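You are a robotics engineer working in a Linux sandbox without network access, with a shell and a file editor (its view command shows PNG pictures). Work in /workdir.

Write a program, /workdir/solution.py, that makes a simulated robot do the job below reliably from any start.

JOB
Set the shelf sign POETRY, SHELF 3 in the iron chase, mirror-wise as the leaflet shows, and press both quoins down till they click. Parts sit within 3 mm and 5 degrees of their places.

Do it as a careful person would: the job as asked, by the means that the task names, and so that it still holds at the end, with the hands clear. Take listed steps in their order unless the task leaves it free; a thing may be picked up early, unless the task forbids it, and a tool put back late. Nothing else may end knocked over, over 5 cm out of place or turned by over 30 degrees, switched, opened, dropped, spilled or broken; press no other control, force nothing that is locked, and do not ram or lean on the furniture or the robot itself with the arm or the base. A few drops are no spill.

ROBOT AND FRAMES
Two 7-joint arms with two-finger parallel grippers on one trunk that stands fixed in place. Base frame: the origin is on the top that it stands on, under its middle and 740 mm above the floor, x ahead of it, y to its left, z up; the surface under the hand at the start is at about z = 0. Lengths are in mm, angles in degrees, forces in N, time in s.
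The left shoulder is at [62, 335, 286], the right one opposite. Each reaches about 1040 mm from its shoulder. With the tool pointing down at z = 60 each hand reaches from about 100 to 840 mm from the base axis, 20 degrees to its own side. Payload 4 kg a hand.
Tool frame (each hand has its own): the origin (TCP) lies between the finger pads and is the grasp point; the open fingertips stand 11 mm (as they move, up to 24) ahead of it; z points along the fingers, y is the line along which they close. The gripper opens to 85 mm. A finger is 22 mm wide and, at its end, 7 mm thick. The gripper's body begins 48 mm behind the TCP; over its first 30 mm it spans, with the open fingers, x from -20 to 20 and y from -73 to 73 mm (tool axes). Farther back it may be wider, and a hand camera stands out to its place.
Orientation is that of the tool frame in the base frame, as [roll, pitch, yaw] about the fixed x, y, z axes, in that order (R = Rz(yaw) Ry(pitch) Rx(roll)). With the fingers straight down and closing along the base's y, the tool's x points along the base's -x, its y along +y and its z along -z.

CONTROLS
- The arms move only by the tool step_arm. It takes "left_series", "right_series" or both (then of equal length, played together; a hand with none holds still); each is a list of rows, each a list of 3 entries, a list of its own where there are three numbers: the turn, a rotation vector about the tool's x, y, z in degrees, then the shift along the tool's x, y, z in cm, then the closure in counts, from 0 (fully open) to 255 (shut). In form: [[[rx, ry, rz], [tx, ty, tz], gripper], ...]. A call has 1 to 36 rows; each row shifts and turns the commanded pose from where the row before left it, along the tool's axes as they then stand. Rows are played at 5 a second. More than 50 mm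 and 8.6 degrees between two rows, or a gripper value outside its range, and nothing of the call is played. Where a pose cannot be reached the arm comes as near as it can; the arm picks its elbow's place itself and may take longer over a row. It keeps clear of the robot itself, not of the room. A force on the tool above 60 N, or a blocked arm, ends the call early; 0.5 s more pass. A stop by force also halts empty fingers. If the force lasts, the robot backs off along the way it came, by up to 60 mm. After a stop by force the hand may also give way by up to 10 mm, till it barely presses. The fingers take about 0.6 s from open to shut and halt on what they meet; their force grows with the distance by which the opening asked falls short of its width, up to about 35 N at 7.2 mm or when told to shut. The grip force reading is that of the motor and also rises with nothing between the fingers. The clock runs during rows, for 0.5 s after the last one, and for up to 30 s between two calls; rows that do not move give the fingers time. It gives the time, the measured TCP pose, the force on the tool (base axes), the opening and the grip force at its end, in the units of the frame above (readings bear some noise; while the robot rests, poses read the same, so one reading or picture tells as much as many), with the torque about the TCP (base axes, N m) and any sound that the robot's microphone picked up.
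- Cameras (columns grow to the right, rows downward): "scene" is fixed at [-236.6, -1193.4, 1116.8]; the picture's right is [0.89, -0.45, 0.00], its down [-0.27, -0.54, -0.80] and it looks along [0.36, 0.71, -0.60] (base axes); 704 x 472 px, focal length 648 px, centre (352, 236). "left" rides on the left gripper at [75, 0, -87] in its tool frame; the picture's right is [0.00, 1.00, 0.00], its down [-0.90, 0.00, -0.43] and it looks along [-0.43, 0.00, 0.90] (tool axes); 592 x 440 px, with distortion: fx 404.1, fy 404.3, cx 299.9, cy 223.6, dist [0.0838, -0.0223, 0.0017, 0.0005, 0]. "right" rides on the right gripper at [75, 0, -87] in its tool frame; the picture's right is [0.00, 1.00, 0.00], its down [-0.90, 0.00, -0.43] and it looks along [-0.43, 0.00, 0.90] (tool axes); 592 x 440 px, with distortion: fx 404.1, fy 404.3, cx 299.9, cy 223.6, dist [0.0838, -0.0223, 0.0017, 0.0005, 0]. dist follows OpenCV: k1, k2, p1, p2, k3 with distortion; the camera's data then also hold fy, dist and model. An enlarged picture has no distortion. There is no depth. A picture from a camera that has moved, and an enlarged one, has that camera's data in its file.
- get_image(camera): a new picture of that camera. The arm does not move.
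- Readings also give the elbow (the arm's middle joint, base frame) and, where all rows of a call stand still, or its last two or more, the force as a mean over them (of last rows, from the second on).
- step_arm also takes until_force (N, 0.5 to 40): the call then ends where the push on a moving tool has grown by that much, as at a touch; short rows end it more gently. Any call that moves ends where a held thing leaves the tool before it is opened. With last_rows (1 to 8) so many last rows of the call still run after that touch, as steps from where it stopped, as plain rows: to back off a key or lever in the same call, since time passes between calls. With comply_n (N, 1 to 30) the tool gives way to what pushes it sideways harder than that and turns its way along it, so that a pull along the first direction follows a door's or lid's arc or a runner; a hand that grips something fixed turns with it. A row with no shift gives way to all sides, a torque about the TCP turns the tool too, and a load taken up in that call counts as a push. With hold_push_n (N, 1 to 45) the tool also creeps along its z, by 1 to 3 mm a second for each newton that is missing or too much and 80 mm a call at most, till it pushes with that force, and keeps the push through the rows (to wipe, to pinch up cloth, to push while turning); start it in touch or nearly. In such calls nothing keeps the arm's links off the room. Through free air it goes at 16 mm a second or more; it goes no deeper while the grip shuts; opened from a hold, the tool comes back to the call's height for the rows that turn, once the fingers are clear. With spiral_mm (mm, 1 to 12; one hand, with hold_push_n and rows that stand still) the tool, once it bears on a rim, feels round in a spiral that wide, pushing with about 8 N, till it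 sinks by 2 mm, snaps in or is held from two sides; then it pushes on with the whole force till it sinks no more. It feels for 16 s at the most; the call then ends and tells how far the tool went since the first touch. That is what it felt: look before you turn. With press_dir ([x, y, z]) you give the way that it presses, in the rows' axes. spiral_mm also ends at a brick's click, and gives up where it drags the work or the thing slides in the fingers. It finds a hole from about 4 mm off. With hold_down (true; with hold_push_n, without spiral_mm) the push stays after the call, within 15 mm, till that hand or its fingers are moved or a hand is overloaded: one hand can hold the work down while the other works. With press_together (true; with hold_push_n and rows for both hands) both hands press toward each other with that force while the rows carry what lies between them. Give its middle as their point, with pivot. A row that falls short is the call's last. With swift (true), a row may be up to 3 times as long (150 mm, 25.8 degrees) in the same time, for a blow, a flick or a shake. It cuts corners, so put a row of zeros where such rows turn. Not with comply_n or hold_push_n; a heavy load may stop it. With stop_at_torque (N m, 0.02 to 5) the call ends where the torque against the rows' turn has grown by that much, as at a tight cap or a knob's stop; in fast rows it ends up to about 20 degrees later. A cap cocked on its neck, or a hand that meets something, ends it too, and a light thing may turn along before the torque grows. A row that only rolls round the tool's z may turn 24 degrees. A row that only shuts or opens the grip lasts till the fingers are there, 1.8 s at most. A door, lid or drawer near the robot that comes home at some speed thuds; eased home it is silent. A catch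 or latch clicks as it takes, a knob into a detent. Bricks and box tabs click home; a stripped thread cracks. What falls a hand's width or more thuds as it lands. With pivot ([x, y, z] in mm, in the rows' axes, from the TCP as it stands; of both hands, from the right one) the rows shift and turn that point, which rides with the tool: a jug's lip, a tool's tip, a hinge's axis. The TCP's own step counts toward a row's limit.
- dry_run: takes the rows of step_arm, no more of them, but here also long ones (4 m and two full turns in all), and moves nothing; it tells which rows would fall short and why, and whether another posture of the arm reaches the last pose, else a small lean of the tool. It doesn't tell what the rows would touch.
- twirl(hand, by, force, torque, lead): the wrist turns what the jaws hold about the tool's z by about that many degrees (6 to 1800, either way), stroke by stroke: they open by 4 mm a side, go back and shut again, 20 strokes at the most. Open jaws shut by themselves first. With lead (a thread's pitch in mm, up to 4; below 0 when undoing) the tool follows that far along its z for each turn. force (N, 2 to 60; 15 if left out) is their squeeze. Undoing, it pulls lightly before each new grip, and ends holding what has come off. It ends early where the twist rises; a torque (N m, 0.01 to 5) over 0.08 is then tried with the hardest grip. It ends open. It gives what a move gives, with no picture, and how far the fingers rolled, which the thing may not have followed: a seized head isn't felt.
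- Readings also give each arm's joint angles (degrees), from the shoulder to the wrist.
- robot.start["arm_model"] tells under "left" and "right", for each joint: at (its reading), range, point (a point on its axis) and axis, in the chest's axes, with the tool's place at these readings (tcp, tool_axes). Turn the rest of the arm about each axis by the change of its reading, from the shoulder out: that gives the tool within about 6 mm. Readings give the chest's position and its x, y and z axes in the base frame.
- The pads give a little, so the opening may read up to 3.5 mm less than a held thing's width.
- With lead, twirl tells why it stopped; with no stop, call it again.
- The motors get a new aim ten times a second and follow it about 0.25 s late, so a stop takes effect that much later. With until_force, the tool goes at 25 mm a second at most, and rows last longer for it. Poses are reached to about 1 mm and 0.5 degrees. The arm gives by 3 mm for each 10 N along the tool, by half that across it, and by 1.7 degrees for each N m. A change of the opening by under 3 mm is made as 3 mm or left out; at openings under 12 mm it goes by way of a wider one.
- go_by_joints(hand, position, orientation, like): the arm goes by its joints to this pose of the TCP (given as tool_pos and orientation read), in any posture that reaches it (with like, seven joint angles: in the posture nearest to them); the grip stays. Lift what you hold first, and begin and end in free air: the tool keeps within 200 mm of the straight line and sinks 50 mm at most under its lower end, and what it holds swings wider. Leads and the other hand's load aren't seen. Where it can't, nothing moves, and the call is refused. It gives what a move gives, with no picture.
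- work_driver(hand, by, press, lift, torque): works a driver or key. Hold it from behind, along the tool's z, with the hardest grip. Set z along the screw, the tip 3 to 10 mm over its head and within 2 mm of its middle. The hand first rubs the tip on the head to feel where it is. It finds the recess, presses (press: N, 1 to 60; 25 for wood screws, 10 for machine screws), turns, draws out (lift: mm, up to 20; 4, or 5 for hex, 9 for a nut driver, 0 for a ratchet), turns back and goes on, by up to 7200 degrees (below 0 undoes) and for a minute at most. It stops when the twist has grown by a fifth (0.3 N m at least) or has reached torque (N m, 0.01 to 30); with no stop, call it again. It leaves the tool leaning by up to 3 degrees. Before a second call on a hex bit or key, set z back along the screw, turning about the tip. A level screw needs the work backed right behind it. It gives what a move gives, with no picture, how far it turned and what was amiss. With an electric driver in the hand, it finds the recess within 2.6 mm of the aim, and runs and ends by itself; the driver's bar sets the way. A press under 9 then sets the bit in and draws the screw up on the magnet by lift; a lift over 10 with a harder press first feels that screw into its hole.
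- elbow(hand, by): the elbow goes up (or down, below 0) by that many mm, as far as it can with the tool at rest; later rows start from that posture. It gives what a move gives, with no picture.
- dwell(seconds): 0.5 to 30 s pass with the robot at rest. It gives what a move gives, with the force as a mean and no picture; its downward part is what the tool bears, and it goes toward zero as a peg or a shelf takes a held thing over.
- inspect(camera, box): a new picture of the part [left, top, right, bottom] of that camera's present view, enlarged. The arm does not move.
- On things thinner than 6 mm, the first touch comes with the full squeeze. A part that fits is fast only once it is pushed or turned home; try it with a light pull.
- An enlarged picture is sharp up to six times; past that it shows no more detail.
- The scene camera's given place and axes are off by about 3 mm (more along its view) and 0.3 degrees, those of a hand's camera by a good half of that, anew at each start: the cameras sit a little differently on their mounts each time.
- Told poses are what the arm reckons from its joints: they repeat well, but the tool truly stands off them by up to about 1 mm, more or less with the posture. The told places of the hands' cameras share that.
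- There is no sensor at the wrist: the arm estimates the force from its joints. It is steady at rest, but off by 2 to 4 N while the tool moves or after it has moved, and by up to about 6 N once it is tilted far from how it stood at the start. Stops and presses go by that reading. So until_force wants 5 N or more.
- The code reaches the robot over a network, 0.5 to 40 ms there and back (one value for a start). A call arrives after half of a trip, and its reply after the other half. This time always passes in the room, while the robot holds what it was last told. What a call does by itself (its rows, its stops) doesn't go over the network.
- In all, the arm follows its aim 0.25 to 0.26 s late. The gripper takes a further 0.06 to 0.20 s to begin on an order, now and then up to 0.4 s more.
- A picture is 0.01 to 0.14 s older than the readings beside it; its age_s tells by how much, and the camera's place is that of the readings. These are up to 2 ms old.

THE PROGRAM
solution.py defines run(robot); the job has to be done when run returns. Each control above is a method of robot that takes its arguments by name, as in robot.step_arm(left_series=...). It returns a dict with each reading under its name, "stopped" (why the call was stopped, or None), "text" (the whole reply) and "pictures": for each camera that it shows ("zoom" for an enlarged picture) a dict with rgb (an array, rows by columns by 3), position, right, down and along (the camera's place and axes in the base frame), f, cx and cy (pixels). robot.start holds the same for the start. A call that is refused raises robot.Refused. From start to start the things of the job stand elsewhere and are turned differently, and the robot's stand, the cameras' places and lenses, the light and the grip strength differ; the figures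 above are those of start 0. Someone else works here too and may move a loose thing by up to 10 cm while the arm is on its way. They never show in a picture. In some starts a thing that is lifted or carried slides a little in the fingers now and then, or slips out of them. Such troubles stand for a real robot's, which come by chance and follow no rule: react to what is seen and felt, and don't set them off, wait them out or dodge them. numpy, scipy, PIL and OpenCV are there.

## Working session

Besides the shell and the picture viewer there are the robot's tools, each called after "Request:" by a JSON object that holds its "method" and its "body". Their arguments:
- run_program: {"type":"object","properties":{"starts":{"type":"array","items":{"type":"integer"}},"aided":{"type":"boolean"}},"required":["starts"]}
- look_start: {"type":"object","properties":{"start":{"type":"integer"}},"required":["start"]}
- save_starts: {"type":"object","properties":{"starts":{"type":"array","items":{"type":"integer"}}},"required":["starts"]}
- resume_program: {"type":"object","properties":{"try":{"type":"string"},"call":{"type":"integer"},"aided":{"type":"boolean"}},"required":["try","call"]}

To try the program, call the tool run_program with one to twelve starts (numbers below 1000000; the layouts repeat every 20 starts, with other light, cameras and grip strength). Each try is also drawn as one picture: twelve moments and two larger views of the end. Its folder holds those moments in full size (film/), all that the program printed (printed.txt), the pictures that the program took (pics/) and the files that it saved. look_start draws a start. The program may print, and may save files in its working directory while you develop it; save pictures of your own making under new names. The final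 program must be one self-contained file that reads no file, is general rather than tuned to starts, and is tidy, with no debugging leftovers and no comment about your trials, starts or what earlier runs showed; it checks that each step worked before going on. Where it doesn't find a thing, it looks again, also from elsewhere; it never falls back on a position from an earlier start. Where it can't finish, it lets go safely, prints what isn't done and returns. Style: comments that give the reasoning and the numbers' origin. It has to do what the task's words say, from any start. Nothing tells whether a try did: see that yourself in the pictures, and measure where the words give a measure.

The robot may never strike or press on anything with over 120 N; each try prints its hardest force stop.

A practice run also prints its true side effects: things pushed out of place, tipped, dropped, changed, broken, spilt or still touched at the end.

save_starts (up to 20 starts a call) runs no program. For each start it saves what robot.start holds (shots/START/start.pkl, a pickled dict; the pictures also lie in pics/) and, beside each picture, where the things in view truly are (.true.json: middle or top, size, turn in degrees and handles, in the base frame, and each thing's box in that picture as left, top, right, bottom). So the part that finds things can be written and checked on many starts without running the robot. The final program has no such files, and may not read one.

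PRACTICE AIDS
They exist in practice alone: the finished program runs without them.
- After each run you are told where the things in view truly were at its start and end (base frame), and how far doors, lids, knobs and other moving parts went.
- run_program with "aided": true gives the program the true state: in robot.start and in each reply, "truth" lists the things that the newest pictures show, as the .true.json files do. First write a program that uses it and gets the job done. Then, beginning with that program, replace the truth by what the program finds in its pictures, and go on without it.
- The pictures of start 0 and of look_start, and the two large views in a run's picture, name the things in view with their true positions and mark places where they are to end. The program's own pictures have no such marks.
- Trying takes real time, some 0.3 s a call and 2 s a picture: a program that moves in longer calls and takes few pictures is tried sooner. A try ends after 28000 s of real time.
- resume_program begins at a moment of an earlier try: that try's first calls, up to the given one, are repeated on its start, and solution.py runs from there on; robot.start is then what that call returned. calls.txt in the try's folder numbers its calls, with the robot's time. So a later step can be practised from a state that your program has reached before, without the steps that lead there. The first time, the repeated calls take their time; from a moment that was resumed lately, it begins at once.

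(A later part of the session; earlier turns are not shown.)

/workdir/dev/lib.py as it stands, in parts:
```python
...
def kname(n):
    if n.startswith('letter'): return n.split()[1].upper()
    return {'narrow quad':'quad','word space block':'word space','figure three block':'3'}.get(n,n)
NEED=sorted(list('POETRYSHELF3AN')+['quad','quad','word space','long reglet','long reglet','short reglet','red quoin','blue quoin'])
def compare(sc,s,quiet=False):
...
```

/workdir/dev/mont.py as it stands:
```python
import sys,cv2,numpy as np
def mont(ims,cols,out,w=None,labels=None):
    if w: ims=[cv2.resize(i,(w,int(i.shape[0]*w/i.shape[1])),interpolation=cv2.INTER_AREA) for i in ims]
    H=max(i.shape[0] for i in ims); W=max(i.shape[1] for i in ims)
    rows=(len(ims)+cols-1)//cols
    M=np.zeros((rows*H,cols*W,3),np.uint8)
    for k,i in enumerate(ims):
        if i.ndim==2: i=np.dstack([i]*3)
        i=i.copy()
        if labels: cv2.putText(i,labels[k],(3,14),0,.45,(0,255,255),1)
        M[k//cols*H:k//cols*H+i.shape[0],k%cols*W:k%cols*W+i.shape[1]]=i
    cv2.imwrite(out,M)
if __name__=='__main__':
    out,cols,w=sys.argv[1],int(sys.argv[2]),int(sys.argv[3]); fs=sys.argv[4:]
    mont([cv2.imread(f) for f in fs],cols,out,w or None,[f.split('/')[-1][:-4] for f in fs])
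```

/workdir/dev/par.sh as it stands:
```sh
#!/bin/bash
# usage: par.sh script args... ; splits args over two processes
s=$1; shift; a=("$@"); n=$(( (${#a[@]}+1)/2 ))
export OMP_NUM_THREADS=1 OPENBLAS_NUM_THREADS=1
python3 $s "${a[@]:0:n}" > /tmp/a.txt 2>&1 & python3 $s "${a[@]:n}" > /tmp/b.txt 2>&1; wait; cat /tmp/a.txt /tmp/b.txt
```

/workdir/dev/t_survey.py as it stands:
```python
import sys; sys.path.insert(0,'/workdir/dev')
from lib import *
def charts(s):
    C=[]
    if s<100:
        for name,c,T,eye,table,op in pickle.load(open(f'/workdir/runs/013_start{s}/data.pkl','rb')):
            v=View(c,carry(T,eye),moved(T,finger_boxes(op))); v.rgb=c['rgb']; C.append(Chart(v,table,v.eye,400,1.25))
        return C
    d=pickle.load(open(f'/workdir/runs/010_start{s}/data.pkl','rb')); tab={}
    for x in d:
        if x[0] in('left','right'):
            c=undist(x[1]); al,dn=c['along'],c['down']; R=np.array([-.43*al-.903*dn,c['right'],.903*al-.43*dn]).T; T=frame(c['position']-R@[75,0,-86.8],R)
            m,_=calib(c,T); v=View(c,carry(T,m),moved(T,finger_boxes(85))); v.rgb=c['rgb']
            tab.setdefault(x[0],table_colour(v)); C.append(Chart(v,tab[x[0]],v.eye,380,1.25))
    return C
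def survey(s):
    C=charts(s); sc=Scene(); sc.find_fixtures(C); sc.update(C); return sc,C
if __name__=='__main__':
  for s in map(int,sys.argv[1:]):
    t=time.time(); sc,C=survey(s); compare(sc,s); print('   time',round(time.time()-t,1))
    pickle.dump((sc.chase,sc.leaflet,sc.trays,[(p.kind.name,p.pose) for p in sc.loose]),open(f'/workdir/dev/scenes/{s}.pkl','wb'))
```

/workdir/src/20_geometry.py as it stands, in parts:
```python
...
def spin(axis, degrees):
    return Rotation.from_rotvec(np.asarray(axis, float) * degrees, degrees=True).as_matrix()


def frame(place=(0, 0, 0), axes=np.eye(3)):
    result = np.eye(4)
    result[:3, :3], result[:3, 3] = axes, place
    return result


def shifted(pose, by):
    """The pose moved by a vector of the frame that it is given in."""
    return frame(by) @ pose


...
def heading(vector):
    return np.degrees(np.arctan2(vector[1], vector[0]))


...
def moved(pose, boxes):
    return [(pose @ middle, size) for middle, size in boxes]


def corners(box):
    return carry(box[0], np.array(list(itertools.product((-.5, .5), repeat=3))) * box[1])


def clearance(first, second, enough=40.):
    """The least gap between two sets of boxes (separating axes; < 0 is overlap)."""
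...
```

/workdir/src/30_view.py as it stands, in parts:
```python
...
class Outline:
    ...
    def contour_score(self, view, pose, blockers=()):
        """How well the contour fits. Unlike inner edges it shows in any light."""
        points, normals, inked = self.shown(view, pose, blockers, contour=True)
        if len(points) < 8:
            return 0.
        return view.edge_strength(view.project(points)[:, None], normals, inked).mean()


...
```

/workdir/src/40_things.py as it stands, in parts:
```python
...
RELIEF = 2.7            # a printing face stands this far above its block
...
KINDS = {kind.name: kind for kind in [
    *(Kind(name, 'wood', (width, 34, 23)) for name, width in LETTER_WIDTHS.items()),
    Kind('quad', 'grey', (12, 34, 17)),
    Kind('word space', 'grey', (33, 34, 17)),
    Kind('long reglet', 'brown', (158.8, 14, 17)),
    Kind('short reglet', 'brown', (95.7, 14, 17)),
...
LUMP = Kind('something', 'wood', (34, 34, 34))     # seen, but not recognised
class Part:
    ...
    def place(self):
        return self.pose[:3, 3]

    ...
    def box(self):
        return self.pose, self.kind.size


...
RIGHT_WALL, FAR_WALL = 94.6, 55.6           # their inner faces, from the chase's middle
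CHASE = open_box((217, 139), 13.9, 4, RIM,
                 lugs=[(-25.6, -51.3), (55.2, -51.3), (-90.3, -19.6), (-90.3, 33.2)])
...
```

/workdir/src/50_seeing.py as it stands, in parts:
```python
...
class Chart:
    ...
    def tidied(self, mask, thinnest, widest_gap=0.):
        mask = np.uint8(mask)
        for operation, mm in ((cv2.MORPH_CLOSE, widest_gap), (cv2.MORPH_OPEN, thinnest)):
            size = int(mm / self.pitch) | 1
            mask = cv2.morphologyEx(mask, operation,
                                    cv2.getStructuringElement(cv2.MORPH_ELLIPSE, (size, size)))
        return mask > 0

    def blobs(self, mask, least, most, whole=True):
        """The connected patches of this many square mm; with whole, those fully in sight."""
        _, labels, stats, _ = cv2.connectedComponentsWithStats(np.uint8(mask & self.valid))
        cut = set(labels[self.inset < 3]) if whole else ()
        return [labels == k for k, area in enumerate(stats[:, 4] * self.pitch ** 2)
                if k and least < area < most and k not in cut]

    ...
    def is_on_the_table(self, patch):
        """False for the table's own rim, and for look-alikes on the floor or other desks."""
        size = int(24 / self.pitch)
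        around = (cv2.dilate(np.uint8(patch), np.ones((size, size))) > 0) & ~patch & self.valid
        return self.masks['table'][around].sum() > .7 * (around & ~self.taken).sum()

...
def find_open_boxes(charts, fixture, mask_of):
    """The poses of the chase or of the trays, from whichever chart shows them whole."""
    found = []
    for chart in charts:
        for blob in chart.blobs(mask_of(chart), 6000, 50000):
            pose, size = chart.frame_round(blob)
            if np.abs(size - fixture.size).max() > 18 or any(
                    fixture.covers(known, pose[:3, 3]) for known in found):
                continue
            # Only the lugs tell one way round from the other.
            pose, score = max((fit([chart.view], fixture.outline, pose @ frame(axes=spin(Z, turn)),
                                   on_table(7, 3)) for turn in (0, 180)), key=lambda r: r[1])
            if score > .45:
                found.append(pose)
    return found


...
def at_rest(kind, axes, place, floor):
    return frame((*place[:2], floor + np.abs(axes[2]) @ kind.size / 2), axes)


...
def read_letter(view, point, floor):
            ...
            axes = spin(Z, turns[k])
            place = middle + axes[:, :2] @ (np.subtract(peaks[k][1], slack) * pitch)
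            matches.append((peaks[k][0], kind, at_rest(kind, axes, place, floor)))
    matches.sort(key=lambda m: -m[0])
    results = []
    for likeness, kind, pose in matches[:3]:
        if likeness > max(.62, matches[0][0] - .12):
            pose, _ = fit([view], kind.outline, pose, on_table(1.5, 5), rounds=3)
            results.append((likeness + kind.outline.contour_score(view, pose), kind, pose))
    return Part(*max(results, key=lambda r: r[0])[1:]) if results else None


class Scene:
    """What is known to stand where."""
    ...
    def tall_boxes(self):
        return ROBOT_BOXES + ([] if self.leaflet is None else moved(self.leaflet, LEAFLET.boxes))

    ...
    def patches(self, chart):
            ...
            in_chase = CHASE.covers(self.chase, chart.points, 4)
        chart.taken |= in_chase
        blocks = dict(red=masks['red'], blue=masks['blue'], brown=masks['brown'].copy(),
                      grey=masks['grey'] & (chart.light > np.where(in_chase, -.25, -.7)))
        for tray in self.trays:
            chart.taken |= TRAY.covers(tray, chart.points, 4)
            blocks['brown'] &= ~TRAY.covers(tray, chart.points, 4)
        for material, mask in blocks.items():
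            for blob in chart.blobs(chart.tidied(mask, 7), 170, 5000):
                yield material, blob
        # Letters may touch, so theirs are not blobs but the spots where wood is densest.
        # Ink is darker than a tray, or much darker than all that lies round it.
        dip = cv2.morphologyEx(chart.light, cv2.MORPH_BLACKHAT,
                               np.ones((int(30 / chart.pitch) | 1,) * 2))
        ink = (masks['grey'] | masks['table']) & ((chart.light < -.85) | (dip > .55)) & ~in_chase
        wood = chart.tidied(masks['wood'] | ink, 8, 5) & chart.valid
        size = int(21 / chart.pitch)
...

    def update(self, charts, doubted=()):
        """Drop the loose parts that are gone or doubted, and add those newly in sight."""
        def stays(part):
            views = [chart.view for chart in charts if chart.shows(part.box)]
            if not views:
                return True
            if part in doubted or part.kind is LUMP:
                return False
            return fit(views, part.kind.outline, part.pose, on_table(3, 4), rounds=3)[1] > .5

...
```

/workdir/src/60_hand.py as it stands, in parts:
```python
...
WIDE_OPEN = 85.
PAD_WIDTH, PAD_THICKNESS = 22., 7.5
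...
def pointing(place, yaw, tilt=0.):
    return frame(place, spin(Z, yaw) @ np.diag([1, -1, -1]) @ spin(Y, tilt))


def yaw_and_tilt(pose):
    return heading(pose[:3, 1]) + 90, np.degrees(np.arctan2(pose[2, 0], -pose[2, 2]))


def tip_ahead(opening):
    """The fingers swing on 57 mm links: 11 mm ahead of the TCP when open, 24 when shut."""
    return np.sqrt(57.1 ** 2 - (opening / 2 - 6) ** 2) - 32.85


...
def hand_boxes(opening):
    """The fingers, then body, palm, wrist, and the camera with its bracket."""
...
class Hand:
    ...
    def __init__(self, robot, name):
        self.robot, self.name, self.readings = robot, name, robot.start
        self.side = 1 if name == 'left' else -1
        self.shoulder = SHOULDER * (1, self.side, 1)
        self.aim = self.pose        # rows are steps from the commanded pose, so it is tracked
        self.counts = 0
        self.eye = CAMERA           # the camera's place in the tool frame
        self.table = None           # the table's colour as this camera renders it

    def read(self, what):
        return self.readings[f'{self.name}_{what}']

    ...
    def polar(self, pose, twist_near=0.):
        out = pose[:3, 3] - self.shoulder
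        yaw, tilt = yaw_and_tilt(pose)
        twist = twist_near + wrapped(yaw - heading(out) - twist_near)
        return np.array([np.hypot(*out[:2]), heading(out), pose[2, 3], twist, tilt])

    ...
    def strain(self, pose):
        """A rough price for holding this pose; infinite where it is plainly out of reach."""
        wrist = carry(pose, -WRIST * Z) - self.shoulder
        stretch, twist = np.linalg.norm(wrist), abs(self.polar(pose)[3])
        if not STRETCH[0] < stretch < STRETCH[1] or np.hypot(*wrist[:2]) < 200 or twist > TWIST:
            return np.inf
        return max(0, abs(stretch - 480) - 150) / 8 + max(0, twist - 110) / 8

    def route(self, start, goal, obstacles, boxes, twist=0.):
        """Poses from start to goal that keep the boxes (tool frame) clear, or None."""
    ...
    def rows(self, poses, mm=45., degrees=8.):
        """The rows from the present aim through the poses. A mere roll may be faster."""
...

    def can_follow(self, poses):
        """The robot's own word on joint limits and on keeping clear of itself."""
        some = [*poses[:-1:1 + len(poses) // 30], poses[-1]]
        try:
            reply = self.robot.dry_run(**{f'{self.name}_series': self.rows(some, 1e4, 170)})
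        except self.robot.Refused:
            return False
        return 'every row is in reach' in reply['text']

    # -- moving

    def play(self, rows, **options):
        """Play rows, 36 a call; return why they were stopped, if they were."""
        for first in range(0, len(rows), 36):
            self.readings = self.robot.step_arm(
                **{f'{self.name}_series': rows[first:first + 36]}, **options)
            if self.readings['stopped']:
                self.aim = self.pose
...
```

View /workdir/view/a.png

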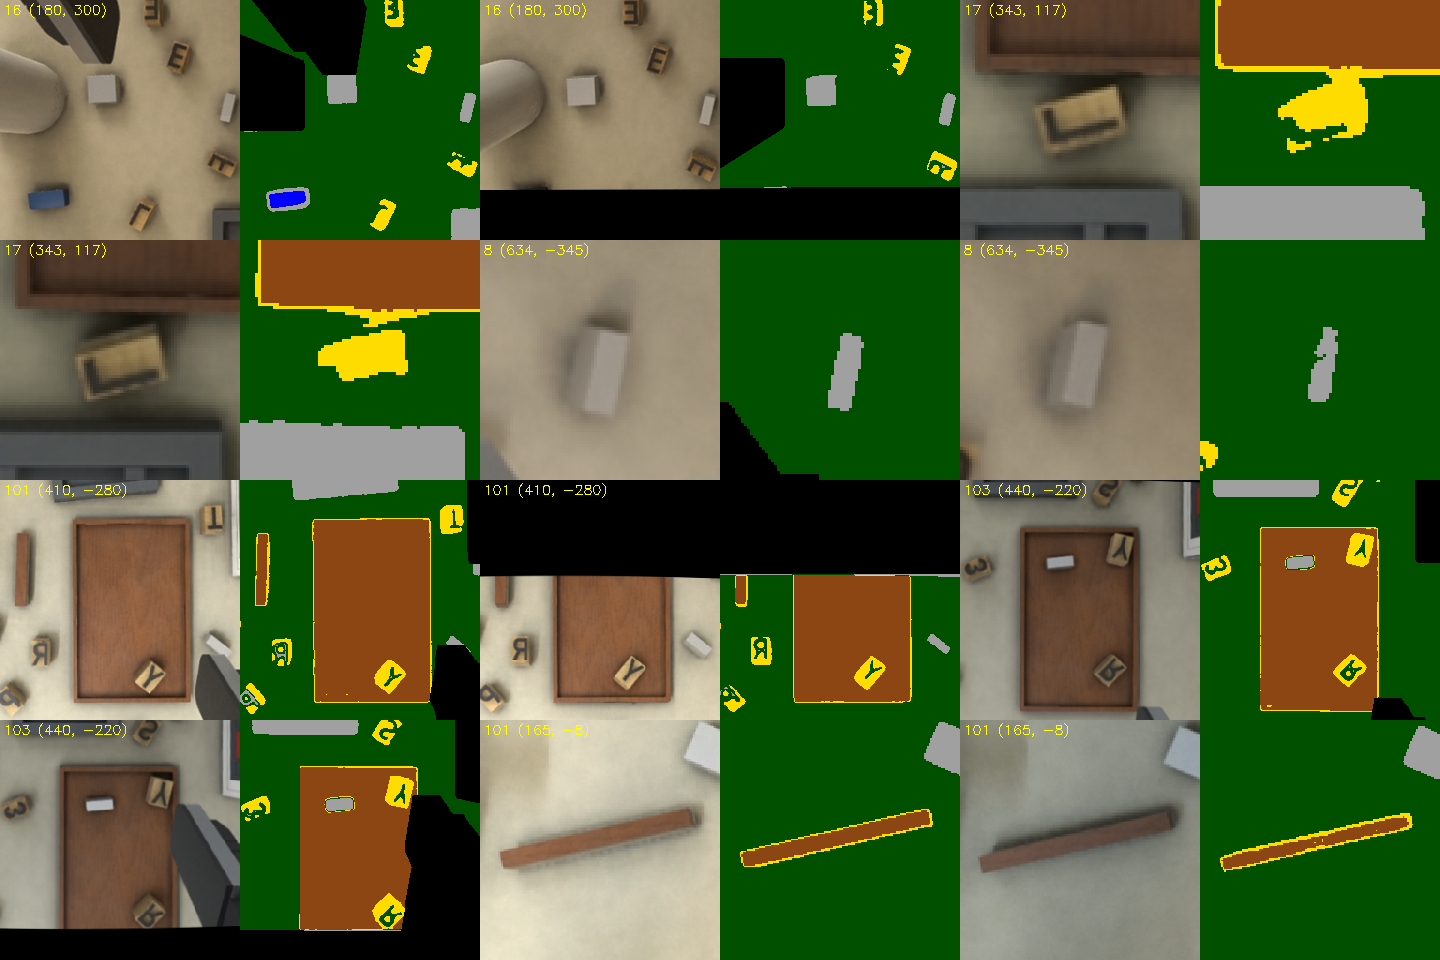

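```bash
cd /workdir; python3 - <<'E'
s=open('src/50_seeing.py').read()
s=s.replace("for blob in chart.blobs(mask_of(chart), 6000, 50000):","for blob in chart.blobs(mask_of(chart), 20000, 50000, whole=False):")
s=s.replace('''        size = int(24 / self.pitch)
        around = (cv2.dilate(np.uint8(patch), np.ones((size, size))) > 0) & ~patch & self.valid
''','''        distance = self.pitch * cv2.distanceTransform(np.uint8(~patch), cv2.DIST_L2, 3)
        around = (distance > 5) & (distance < 16) & self.valid
''')
s=s.replace("chart.blobs(chart.tidied(mask, 7), 170, 5000)","chart.blobs(chart.tidied(mask, 7, 4), 170, 5000)")
s=s.replace("(likeness + kind.outline.contour_score(view, pose), kind, pose)","(likeness + 2 * kind.outline.contour_score(view, pose), kind, pose)")
s=s.replace('''    def update(self, charts, doubted=()):
        """Drop the loose parts that are gone or doubted, and add those newly in sight."""''','''    def update(self, charts):
        """Drop the loose parts that are gone, and add those newly in sight."""''')
s=s.replace("if part in doubted or part.kind is LUMP:","if part.kind is LUMP:")
open('src/50_seeing.py','w').write(s)
s=open('src/60_hand.py').read()
old=s[s.index("    def can_follow("):s.index("    # -- moving")]
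s=s.replace(old,'''    def can_follow(self, *legs):
        """The robot's own word on joint limits and on keeping clear of itself."""
        some = [pose for leg in legs for pose in leg[::-1][::1 + len(leg) // 14][::-1]]
        try:
            reply = self.robot.dry_run(**{f'{self.name}_series': self.rows(some, 1e4, 170)})
        except self.robot.Refused:
            return False
        return 'every row is in reach' in reply['text']

''')
open('src/60_hand.py','w').write(s)
E
cat > src/70_plan.py <<'E'


# ---------------------------------------------------------------------------
# Where each part belongs, and the moves that get it there
# ---------------------------------------------------------------------------

HOVER = 45.         # carried this much higher, a part clears letters in a tray by 16 mm
SET_DOWN = 1.2      # a part is let go this far up, as the tool's height is unsure by 1 mm


class Slot:
    """A part's home in the chase's frame, and where along it the fingers may hold it."""

    def __init__(self, name, x, y, offsets, turn=0, gap=0.):
        self.kind, self.offsets = KINDS[name], offsets
        self.home = at_rest(self.kind, spin(Z, turn), (x, y), CHASE.floor)
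        self.release = shifted(self.home, -gap * Y)


def leaflet_slots():
    """The leaflet's steps. Mirrored, the lines read from the right wall leftward."""
    slots, far = [], FAR_WALL
    for line in (['quad', *'POETRY', 'quad'], [*'SHELF', 'word space', '3']):
        right = RIGHT_WALL
        for name in line:
            width = KINDS[name].size[0]
            # The pads stay 2 mm short of the neighbour; more, if they lean towards it.
            offset = min(0, (width - PAD_WIDTH) / 2 - 2)
            slots.append(Slot(name, right - width / 2, far - 17, (offset, offset - 3)))
            right -= width
        middle = RIGHT_WALL - KINDS['long reglet'].size[0] / 2
        if 'word space' in line:
            # Only over the word space is the line low enough to leave room for a finger.
            slots.append(Slot('long reglet', middle, far - 41, [slots[-2].home[0, 3] - middle + 1]))
        else:
            # Here there is no such room: the reglet is put down short and pushed home.
            slots.append(Slot('long reglet', middle, far - 41, (0, -20, 20), gap=18))
        far -= 48
    # The short reglet is held beside the low quad. The quoins lie between the lugs.
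    return slots + [Slot('short reglet', RIGHT_WALL - 167, FAR_WALL - 48, (21,), turn=90),
                    Slot('blue quoin', 7.5 - RIGHT_WALL, 6.8, (0,), turn=90),
                    Slot('red quoin', 14.8, 7.5 - FAR_WALL, (0,))]


SLOTS = leaflet_slots()


class Move:
    """Which hand takes a part at which pose, how far opened, and where it puts it."""

    def __init__(self, hand, part, pick, opening):
        self.hand, self.part, self.pick, self.opening = hand, part, pick, opening
        self.width = width_for(pick, part.box)
        self.put = None
        self.slot = None    # stays None for a move to a free spot


def width_for(tool, box):
    return np.abs(tool[:3, 1] @ box[0][:3, :3]) @ box[1]


def gripping(box, tip, yaw, tilt):
    """The tool's pose whose fingertips end at this point once they hold the box."""
    tool = pointing(tip, yaw, tilt)
    return tool @ frame(-tip_ahead(min(width_for(tool, box), WIDE_OPEN)) * Z)


def room(tool, opening, obstacles):
    """The hand's least gap to the obstacles. Its bulk, roughly modelled, counts 5 mm less."""
    boxes = moved(tool, hand_boxes(opening))
    fingers, bulk = boxes[0:2] + boxes[3:5], boxes[2:3] + boxes[5:]
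    lowest = min(corners(box)[:, 2].min() for box in bulk)
    return min(clearance(fingers, obstacles), clearance(bulk, obstacles) - 5, lowest - 5)


def release_opening(width):
    return min(WIDE_OPEN, width + 6)


class Planner:
    def __init__(self, scene, hands, make_way):
        self.scene, self.hands, self.make_way = scene, hands, make_way

    # -- grips: each is (price, tool pose, the tool's pose at the slot or its tilt at a spot)

    def setting_grips(self, part, slot):
        """Shallow grips across the line, as the fingers have to stay above the walls."""
        kind = part.kind
        depth = RELIEF + 7 if kind.is_letter else 5.5
        poses = [pose for pose in (part.pose @ frame(axes=axes) for axes in kind.alike)
                 if pose[2, 2] > .9]
        for offset, yaw, tilt in itertools.product(slot.offsets, (0, 180), (0, 12, -12, 24, -24)):
            grip = gripping((frame(), kind.size), (offset, 0, kind.size[2] / 2 - depth), yaw, tilt)
            price = abs(tilt) / 2 + abs(offset - slot.offsets[0]) / 3
            for pose in poses:
                yield price, pose @ grip, self.scene.chase @ slot.release @ grip

    @staticmethod
    def level_yaws(part):
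        """The yaws at which the fingers close squarely on two upright faces."""
        level = part.pose[:3, np.argmin(np.abs(part.pose[2, :3]))]
        return [yaw for yaw in heading(level) + np.arange(0, 360, 90)
                if width_for(pointing(Z, yaw), part.box) < WIDE_OPEN - 10]

    @staticmethod
    def tip_over_middle(part, up, tilt, margin):
        """How far above the part's middle the tips must end for the pads to clear the table."""
        half_height = np.abs(up @ part.pose[:3, :3]) @ part.kind.size / 2
        return max(-4, margin + PAD_WIDTH / 2 * abs(np.sin(np.radians(tilt))) - half_height)

    def rolling_grips(self, part):
        """Grips from which a quarter turn about the fingers' line brings the top up.

        The hand starts low on the camera's side and ends with the camera on top.
        """
        tops = [part.pose[:3, :3] @ axes[:, 2] for axes in part.kind.alike]
        for yaw, tilt in itertools.product(self.level_yaws(part), (-30, -24, -36)):
            ahead = spin(Z, yaw)[:, 0]
            if all(top[2] < -.9 for top in tops) or any(top @ ahead > .9 for top in tops):
                tip = (part.place + Z * self.tip_over_middle(part, Z, tilt, 1.5)
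                       + ahead * self.tip_over_middle(part, ahead, tilt + 90, 1.5))
                yield abs(tilt + 30) / 2, gripping(part.box, tip, yaw, tilt), tilt + 90

    def shifting_grips(self, part):
        """Any grip that will do to take a part out of a tight spot."""
        for yaw, tilt in itertools.product(self.level_yaws(part), (0, 15, -15, 30, -30, 45, 60)):
            ahead = spin(Z, yaw)[:, 0]
            length = np.abs(ahead @ part.pose[:3, :3]) @ part.kind.size
            deep = self.tip_over_middle(part, Z, tilt, 2.5)
            shallow = np.abs(part.pose[2, :3]) @ part.kind.size / 2 - 8
            for along, up in itertools.product((0, .2, -.2, .35, -.35), {deep, max(deep, shallow)}):
                tip = part.place + ahead * along * length + Z * up
                yield (abs(tilt) / 3 + 20 * abs(along) + (up - deep) / 2,
                       gripping(part.box, tip, yaw, tilt), tilt)

    def next_grips(self, part, slot):
        upright = any((part.pose[:3, :3] @ axes)[2, 2] > .9 for axes in part.kind.alike)
        return self.setting_grips(part, slot) if upright else self.rolling_grips(part)

    # -- sifting them

    def drop_at(self, put, width):
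        """How far above its seat a part has to be let go, for the fingers to clear the rest."""
        forme = [(slot.home, slot.kind.size) for slot in SLOTS[:len(self.scene.forme)]]
        obstacles = moved(self.scene.chase, CHASE.boxes + forme) + self.scene.tall_boxes()
        for drop in np.arange(SET_DOWN, 10.5, .5):
            if all(room(shifted(put, drop * Z), opening, obstacles) > 1.4
                   for opening in (width, release_opening(width))):
                return drop
        return None

    def picks(self, part, grips, obstacles, gap):
        """(move, aim) for the grips that a hand reaches with this gap to spare, best first."""
        priced = []
        for (price, pick, aim), hand in itertools.product(grips, self.hands):
            price += hand.strain(pick) + (hand.strain(aim) if np.ndim(aim) else 0)
            # Changing hands, and winding the wrist, take time.
            price += 5 * hand.parked + abs(hand.polar(pick)[3] - hand.twist) / 100
            if price < np.inf:
                priced.append((price, hand, pick, aim))
        for _, hand, pick, aim in sorted(priced, key=lambda entry: entry[0]):
            width = width_for(pick, part.box)
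            for opening in (min(WIDE_OPEN, width + spare) for spare in (16, 9)):
                if all(room(shifted(pick, up * Z), opening, obstacles) > gap for up in (0, HOVER)):
                    yield Move(hand, part, pick, opening), aim
                    break

    def free_spots(self, part, obstacles):
        """Spots on the bare table before the robot, where either hand works well."""
        side = max(part.kind.size) * .75 + 50
        spots = [np.array([x, y, 0]) for x in range(190, 500, 30) for y in range(-390, 391, 30)]
        spots = [spot for spot in spots
                 if clearance([(frame(spot), np.array([side, side, 60]))], obstacles) > 0]
        return sorted(spots, key=lambda spot: np.linalg.norm(spot - part.place))

    def puts_on_table(self, move, tilt, slot, obstacles):
        """Poses that leave the part on a free spot from which its next move is easy."""
        hand, kind = move.hand, move.part.kind
        hold = np.linalg.inv(move.pick) @ move.part.pose
        for spot in self.free_spots(move.part, obstacles):
            for twist in sorted(range(-150, 151, 30), key=abs):
                axes = pointing(Z, heading(spot - hand.shoulder) + twist, tilt) @ hold
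                later = Part(kind, at_rest(kind, axes[:3, :3], spot, 0))
                put = shifted(later.pose, SET_DOWN * Z) @ np.linalg.inv(hold)
                if (hand.strain(put) < 5 and room(put, move.opening, obstacles) > 6
                        and clearance([later.box], obstacles) > 15
                        and any(self.picks(later, self.next_grips(later, slot), obstacles, 4))):
                    yield put

    def is_playable(self, move, put, obstacles):
        """Whether there is a clear way for the whole move, and the robot can follow it."""
        hand, hover = move.hand, shifted(move.pick, HOVER * Z)
        load = moved(np.linalg.inv(move.pick), [move.part.box])
        there = hand.route(hand.aim, hover, obstacles, hand_boxes(move.opening), hand.twist)
        onward = hand.route(hover, shifted(put, HOVER * Z), obstacles,
                            hand_boxes(move.width) + load)
        if not (there and onward):
            return False
        self.make_way(hand)
        return hand.can_follow(there, [move.pick, hover], onward, [put])

    def plan(self, part, slot):
        """The part's next move: to its slot or the right way up, else out of its corner."""
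        obstacles = self.scene.obstacles(but=part)
        for grips, gap in ((self.next_grips(part, slot), 3), (self.shifting_grips(part), 3),
                           (self.next_grips(part, slot), 1), (self.shifting_grips(part), 1)):
            for move, aim in itertools.islice(self.picks(part, grips, obstacles, gap), 24):
                if np.ndim(aim):
                    drop = self.drop_at(aim, move.width)
                    puts, move.slot = [shifted(aim, drop * Z)] if drop else [], slot
                else:
                    puts = itertools.islice(self.puts_on_table(move, aim, slot, obstacles), 0, 40, 8)
                for move.put in puts:
                    if self.is_playable(move, move.put, obstacles):
                        return move
        return None

    def reach_any(self, options):
        """The first (hand, pose, way there) of these (price, hand, pose) that can be played."""
        obstacles = self.scene.obstacles()
        priced = [(price + hand.strain(pose) + 5 * hand.parked, hand, pose)
                  for price, hand, pose in options]
        for price, hand, pose in sorted(priced, key=lambda entry: entry[0]):
            if price < np.inf and room(pose, WIDE_OPEN, obstacles) > 5:
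                way = hand.route(hand.aim, pose, obstacles, hand_boxes(WIDE_OPEN), hand.twist)
                if way:
                    self.make_way(hand)
                    if hand.can_follow(way):
                        return hand, pose, way
        return None
E
python3 - <<'E'
s=open('/workdir/src/60_hand.py').read()
s=s.replace("        self.counts = 0\n","        self.counts = 0\n        self.parked = False\n")
open('/workdir/src/60_hand.py','w').write(s)
E
cat > dev/t_plan.py <<'E'
import sys; sys.path.insert(0,'/workdir/dev')
from lib import *
class Fake:
    Refused=ValueError
    def __init__(s): s.start=pickle.load(open('/workdir/shots/0/start.pkl','rb'))
    def dry_run(s,**k): return {'text':'every row is in reach'}
for s in map(int,sys.argv[1:]):
    sc=Scene(); sc.chase,sc.leaflet,sc.trays,L=pickle.load(open(f'/workdir/dev/scenes/{s}.pkl','rb'))
    sc.loose=[Part(KINDS.get(n,LUMP),p) for n,p in L]
    hands=[Hand(Fake(),n) for n in('left','right')]
    for h in hands:
        h.aim=pointing((360,h.side*490,410),-90*h.side,22); h.readings=dict(h.readings); h.readings[h.name+'_joint angles']=[0]*7
    pl=Planner(sc,hands,lambda h:None); out=[]; t=time.time()
    for slot in SLOTS:
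        P=[p for p in sc.loose if p.kind is slot.kind]; o=slot.kind.name[:4]+':'
        if not P: o+='?'
        else:
          p=P[0]
          for k in range(4):
            m=pl.plan(p,slot)
            if m is None: o+=f'NONE{p.place.round()}'; break
            t0,t1=yaw_and_tilt(m.pick)[1],yaw_and_tilt(m.put)[1]
            q=m.put@np.linalg.inv(m.pick)@p.pose
            if m.slot: o+=m.hand.name[0]+(f'{t0:.0f}' if abs(t0)>1 else '')+f'/{q[2,3]-slot.home[2,3]:.0f}'; break
            o+=f'[{m.hand.name[0]}{t0:.0f}>{t1:.0f}]'; p.pose=shifted(q,-SET_DOWN*Z)
          sc.loose.remove(p)
        sc.forme.append(Part(slot.kind,slot.home)); out.append(o)
    print(s,' '.join(out),f'{time.time()-t:.0f}s')
E
dev/par.sh dev/t_survey.py 2 6 7 8 12 13 14 15 16 17 18 19 100 101 103 104 105 109 110 111 | grep -v '   time' | sed 's/trays 2 leaf.*//' | cut -c1-220; dev/par.sh dev/t_plan.py 2 6 7 8 12 13 14 15 16 17 18 19 100 101 103 104 105 109 110 111
```

```text
2 missing {} extra [] 
6 missing {'T': 1} extra [('L', [182.0, 225.0]), ('L', [58.0, -105.0])] 
7 missing {} extra [] 
8 missing {'long reglet': 1, 'quad': 1} extra [('something', [636.0, -350.0])] 
12 missing {} extra [] 
13 missing {} extra [] 
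14 missing {} extra [] 
15 missing {} extra [] 
16 missing {} extra [] 
17 missing {} extra [] 
18 missing {} extra [] 
19 missing {} extra [] 
100 missing {} extra [] 
101 missing {} extra [('something', [612.0, -238.0])] 
103 missing {} extra [] 
104 missing {'E': 1} extra [('F', [530.0, 167.0]), ('F', [174.0, 201.0])] 
105 missing {} extra [] 
109 missing {} extra [] 
110 missing {} extra [] 
111 missing {} extra [] 
2 quad:l/1 P:l/1 O:r/1 E:r/1 T:l/1 R:r/1 Y:r/1 quad:l/1 long:l/1 S:r/5 H:l/5 E:l12/8 L:l/5 F:l/5 word:r/7 3:r/5 long:l-12/9 shor:r/7 blue:[l-30>60]r/3 red :[r-30>60]l/3 0s
6 quad:l/1 P:r/1 O:r/1 E:l/1 T:? R:l/1 Y:r/1 quad:r/1 long:l/1 S:r-24/10 H:l/5 E:r/5 L:r/5 F:r/5 word:l-12/9 3:l/5 long:l/7 shor:l/7 blue:[l-30>60]r/3 red :[l0>0][l-30>60]l/3 0s
7 quad:l/1 P:r/1 O:r/1 E:l/1 T:r/1 R:l/1 Y:r/1 quad:r/1 long:l/1 S:l/5 H:[l-30>-30]r/5 E:l-12/8 L:l/5 F:l-24/10 word:r/7 3:r/5 long:r-12/9 shor:l/7 blue:[l-36>54]r/3 red :[l0>-0][r-36>54]l/3 1s
8 quad:l/1 P:l/1 O:r12/8 E:r/1 T:r/1 R:r/1 Y:l-12/2 quad:? long:r/1 S:r-12/8 H:r/5 E:l/5 L:l/5 F:r/5 word:l/7 3:l/5 long:? shor:l12/9 blue:[l-30>60]l/3 red :[r0>-0][l-30>60]r/3 0s
12 quad:l/1 P:r/1 O:r/1 E:l/1 T:r/1 R:r/1 Y:r/1 quad:r/1 long:r-12/1 S:r/5 H:r12/8 E:r/5 L:l/5 F:r/5 word:l/7 3:l/5 long:r/7 shor:l/7 blue:[r-30>60]l/3 red :[l-30>60]l/3 0s
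13 quad:r/1 P:r/1 O:l/1 E:l/1 T:l/1 R:r/1 Y:r-12/2 quad:l-12/3 long:l/1 S:l/5 H:r/5 E:l/5 L:r/5 F:[l15>15]r/5 word:r/7 3:r/5 long:l/7 shor:l/7 blue:[l-30>60][r-30>60]l-24/8 red :[r-30>60]r/3 1s
14 quad:[l15>15]l/1 P:r/1 O:l/1 E:r/1 T:r-12/8 R:l/1 Y:r/1 quad:l/1 long:l/1 S:l/5 H:l/5 E:r/5 L:[l0>0]l/5 F:r/5 word:r/7 3:r/5 long:l/7 shor:r/7 blue:[l-30>60]r/3 red :[l-24>66]r/3 1s
15 quad:l/1 P:r/1 O:r/1 E:l/1 T:r/1 R:r/1 Y:l/1 quad:r/1 long:r/1 S:r12/8 H:l/5 E:r/5 L:l24/10 F:l/5 word:l/7 3:r/5 long:r/7 shor:l/7 blue:[l-30>60]r/3 red :[r-30>60]r-24/8 0s
16 quad:l-12/3 P:l12/2 O:r/1 E:l-24/4 T:r/1 R:l/1 Y:r/1 quad:r/1 long:l/1 S:r/5 H:l/5 E:l-24/10 L:r/5 F:r/5 word:[r0>0]r/7 3:l/5 long:NONE[538. -38.   8.] shor:l/7 blue:[r-30>60]r/3 red :[r-30>60]l/3 1s
17 quad:r/1 P:r/1 O:r-12/2 E:r/1 T:l/1 R:l12/8 Y:r/1 quad:l/1 long:r/1 S:l/5 H:r/5 E:r/5 L:r/5 F:l/5 word:r/7 3:l/5 long:NONE[482. -21.   8.] shor:l/7 blue:[l-30>60]r/3 red :[r-30>60]l/3 1s
18 quad:l/1 P:r/1 O:l/1 E:l/1 T:l/1 R:l/1 Y:r/1 quad:l-24/6 long:r/1 S:l24/10 H:r/5 E:[l0>0]l/5 L:r/5 F:r24/10 word:[r0>0]r/7 3:l/5 long:r/7 shor:l/7 blue:[r-30>60]r/3 red :[r-24>66]r/3 1s
19 quad:r/1 P:r/1 O:l/1 E:r12/8 T:r/1 R:r/1 Y:l/1 quad:r/1 long:l/1 S:r/5 H:r/5 E:l12/8 L:l/5 F:r/5 word:r/7 3:l/5 long:r/7 shor:r-12/9 blue:[r-30>60][l-30>60]r/3 red :[r-30>60]l/3 0s
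100 quad:r/1 P:l/1 O:r/1 E:l-12/2 T:r/1 R:r/1 Y:r/1 quad:r/1 long:l/1 S:r12/8 H:l12/8 E:l/5 L:r12/8 F:l/5 word:l/7 3:r/5 long:NONE[538. 171.   8.] shor:l/7 blue:[l-36>54]l-24/8 red :[r0>0][l-24>66]r/3 1s
101 quad:l/1 P:r-12/2 O:l24/4 E:l/1 T:r12/8 R:r-12/8 Y:r/1 quad:r/1 long:r/1 S:l/5 H:l/5 E:r/5 L:l/5 F:r24/10 word:r/7 3:r/5 long:l/7 shor:l/7 blue:[r-30>60][r-24>66]r/3 red :[r-30>60]l/3 1s
103 quad:r/1 P:l/1 O:r/1 E:r12/2 T:l12/2 R:r/1 Y:r/1 quad:r/1 long:l/1 S:r/5 H:l/5 E:l/5 L:l/5 F:[r0>0]r/5 word:r/7 3:l/5 long:l/7 shor:r/7 blue:[r0>-0][l-30>60]r/3 red :[r-30>60]l/3 0s
104 quad:r/1 P:r/1 O:r/1 E:r/1 T:l/1 R:r/1 Y:l/1 quad:l-12/10 long:r/1 S:r/5 H:l/5 E:? L:r/5 F:l/5 word:l/7 3:l/5 long:l/7 shor:l/7 blue:[r-30>60]l/3 red :[l-30>60]r/3 0s
105 quad:l/1 P:r/1 O:r/1 E:r/1 T:r/1 R:r-12/2 Y:[r-15>-15]r/1 quad:l/1 long:r/1 S:r/5 H:l-12/8 E:l/5 L:r/5 F:l/5 word:l/7 3:l/5 long:r/7 shor:l/7 blue:[r-24>66]r/3 red :[l-30>60]r/3 0s
109 quad:l/1 P:r/1 O:r-12/2 E:l/1 T:l/1 R:l/1 Y:r-24/4 quad:r/1 long:r/1 S:l/5 H:l/5 E:r/5 L:l/5 F:r/5 word:r/7 3:r/5 long:l/7 shor:r/7 blue:[l-30>60]l-12/6 red :[r-24>66]l/3 0s
110 quad:r/1 P:l-12/2 O:l/1 E:r/1 T:r/1 R:l/1 Y:r/1 quad:[r0>0]l/1 long:r/1 S:r/5 H:l/5 E:r/5 L:l/5 F:r12/8 word:r/7 3:[r-15>-15]r/5 long:l/7 shor:l12/9 blue:[r-30>60]l/3 red :[r-30>60]l/3 1s
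111 quad:r/1 P:r24/4 O:l/1 E:l/1 T:r/1 R:r/1 Y:r/1 quad:r-24/6 long:l/1 S:r/5 H:l/5 E:l-12/8 L:r/5 F:r/5 word:r/7 3:r/5 long:l/7 shor:l/7 blue:[r-24>66]r/3 red :[r-30>60]l/3 0s
```

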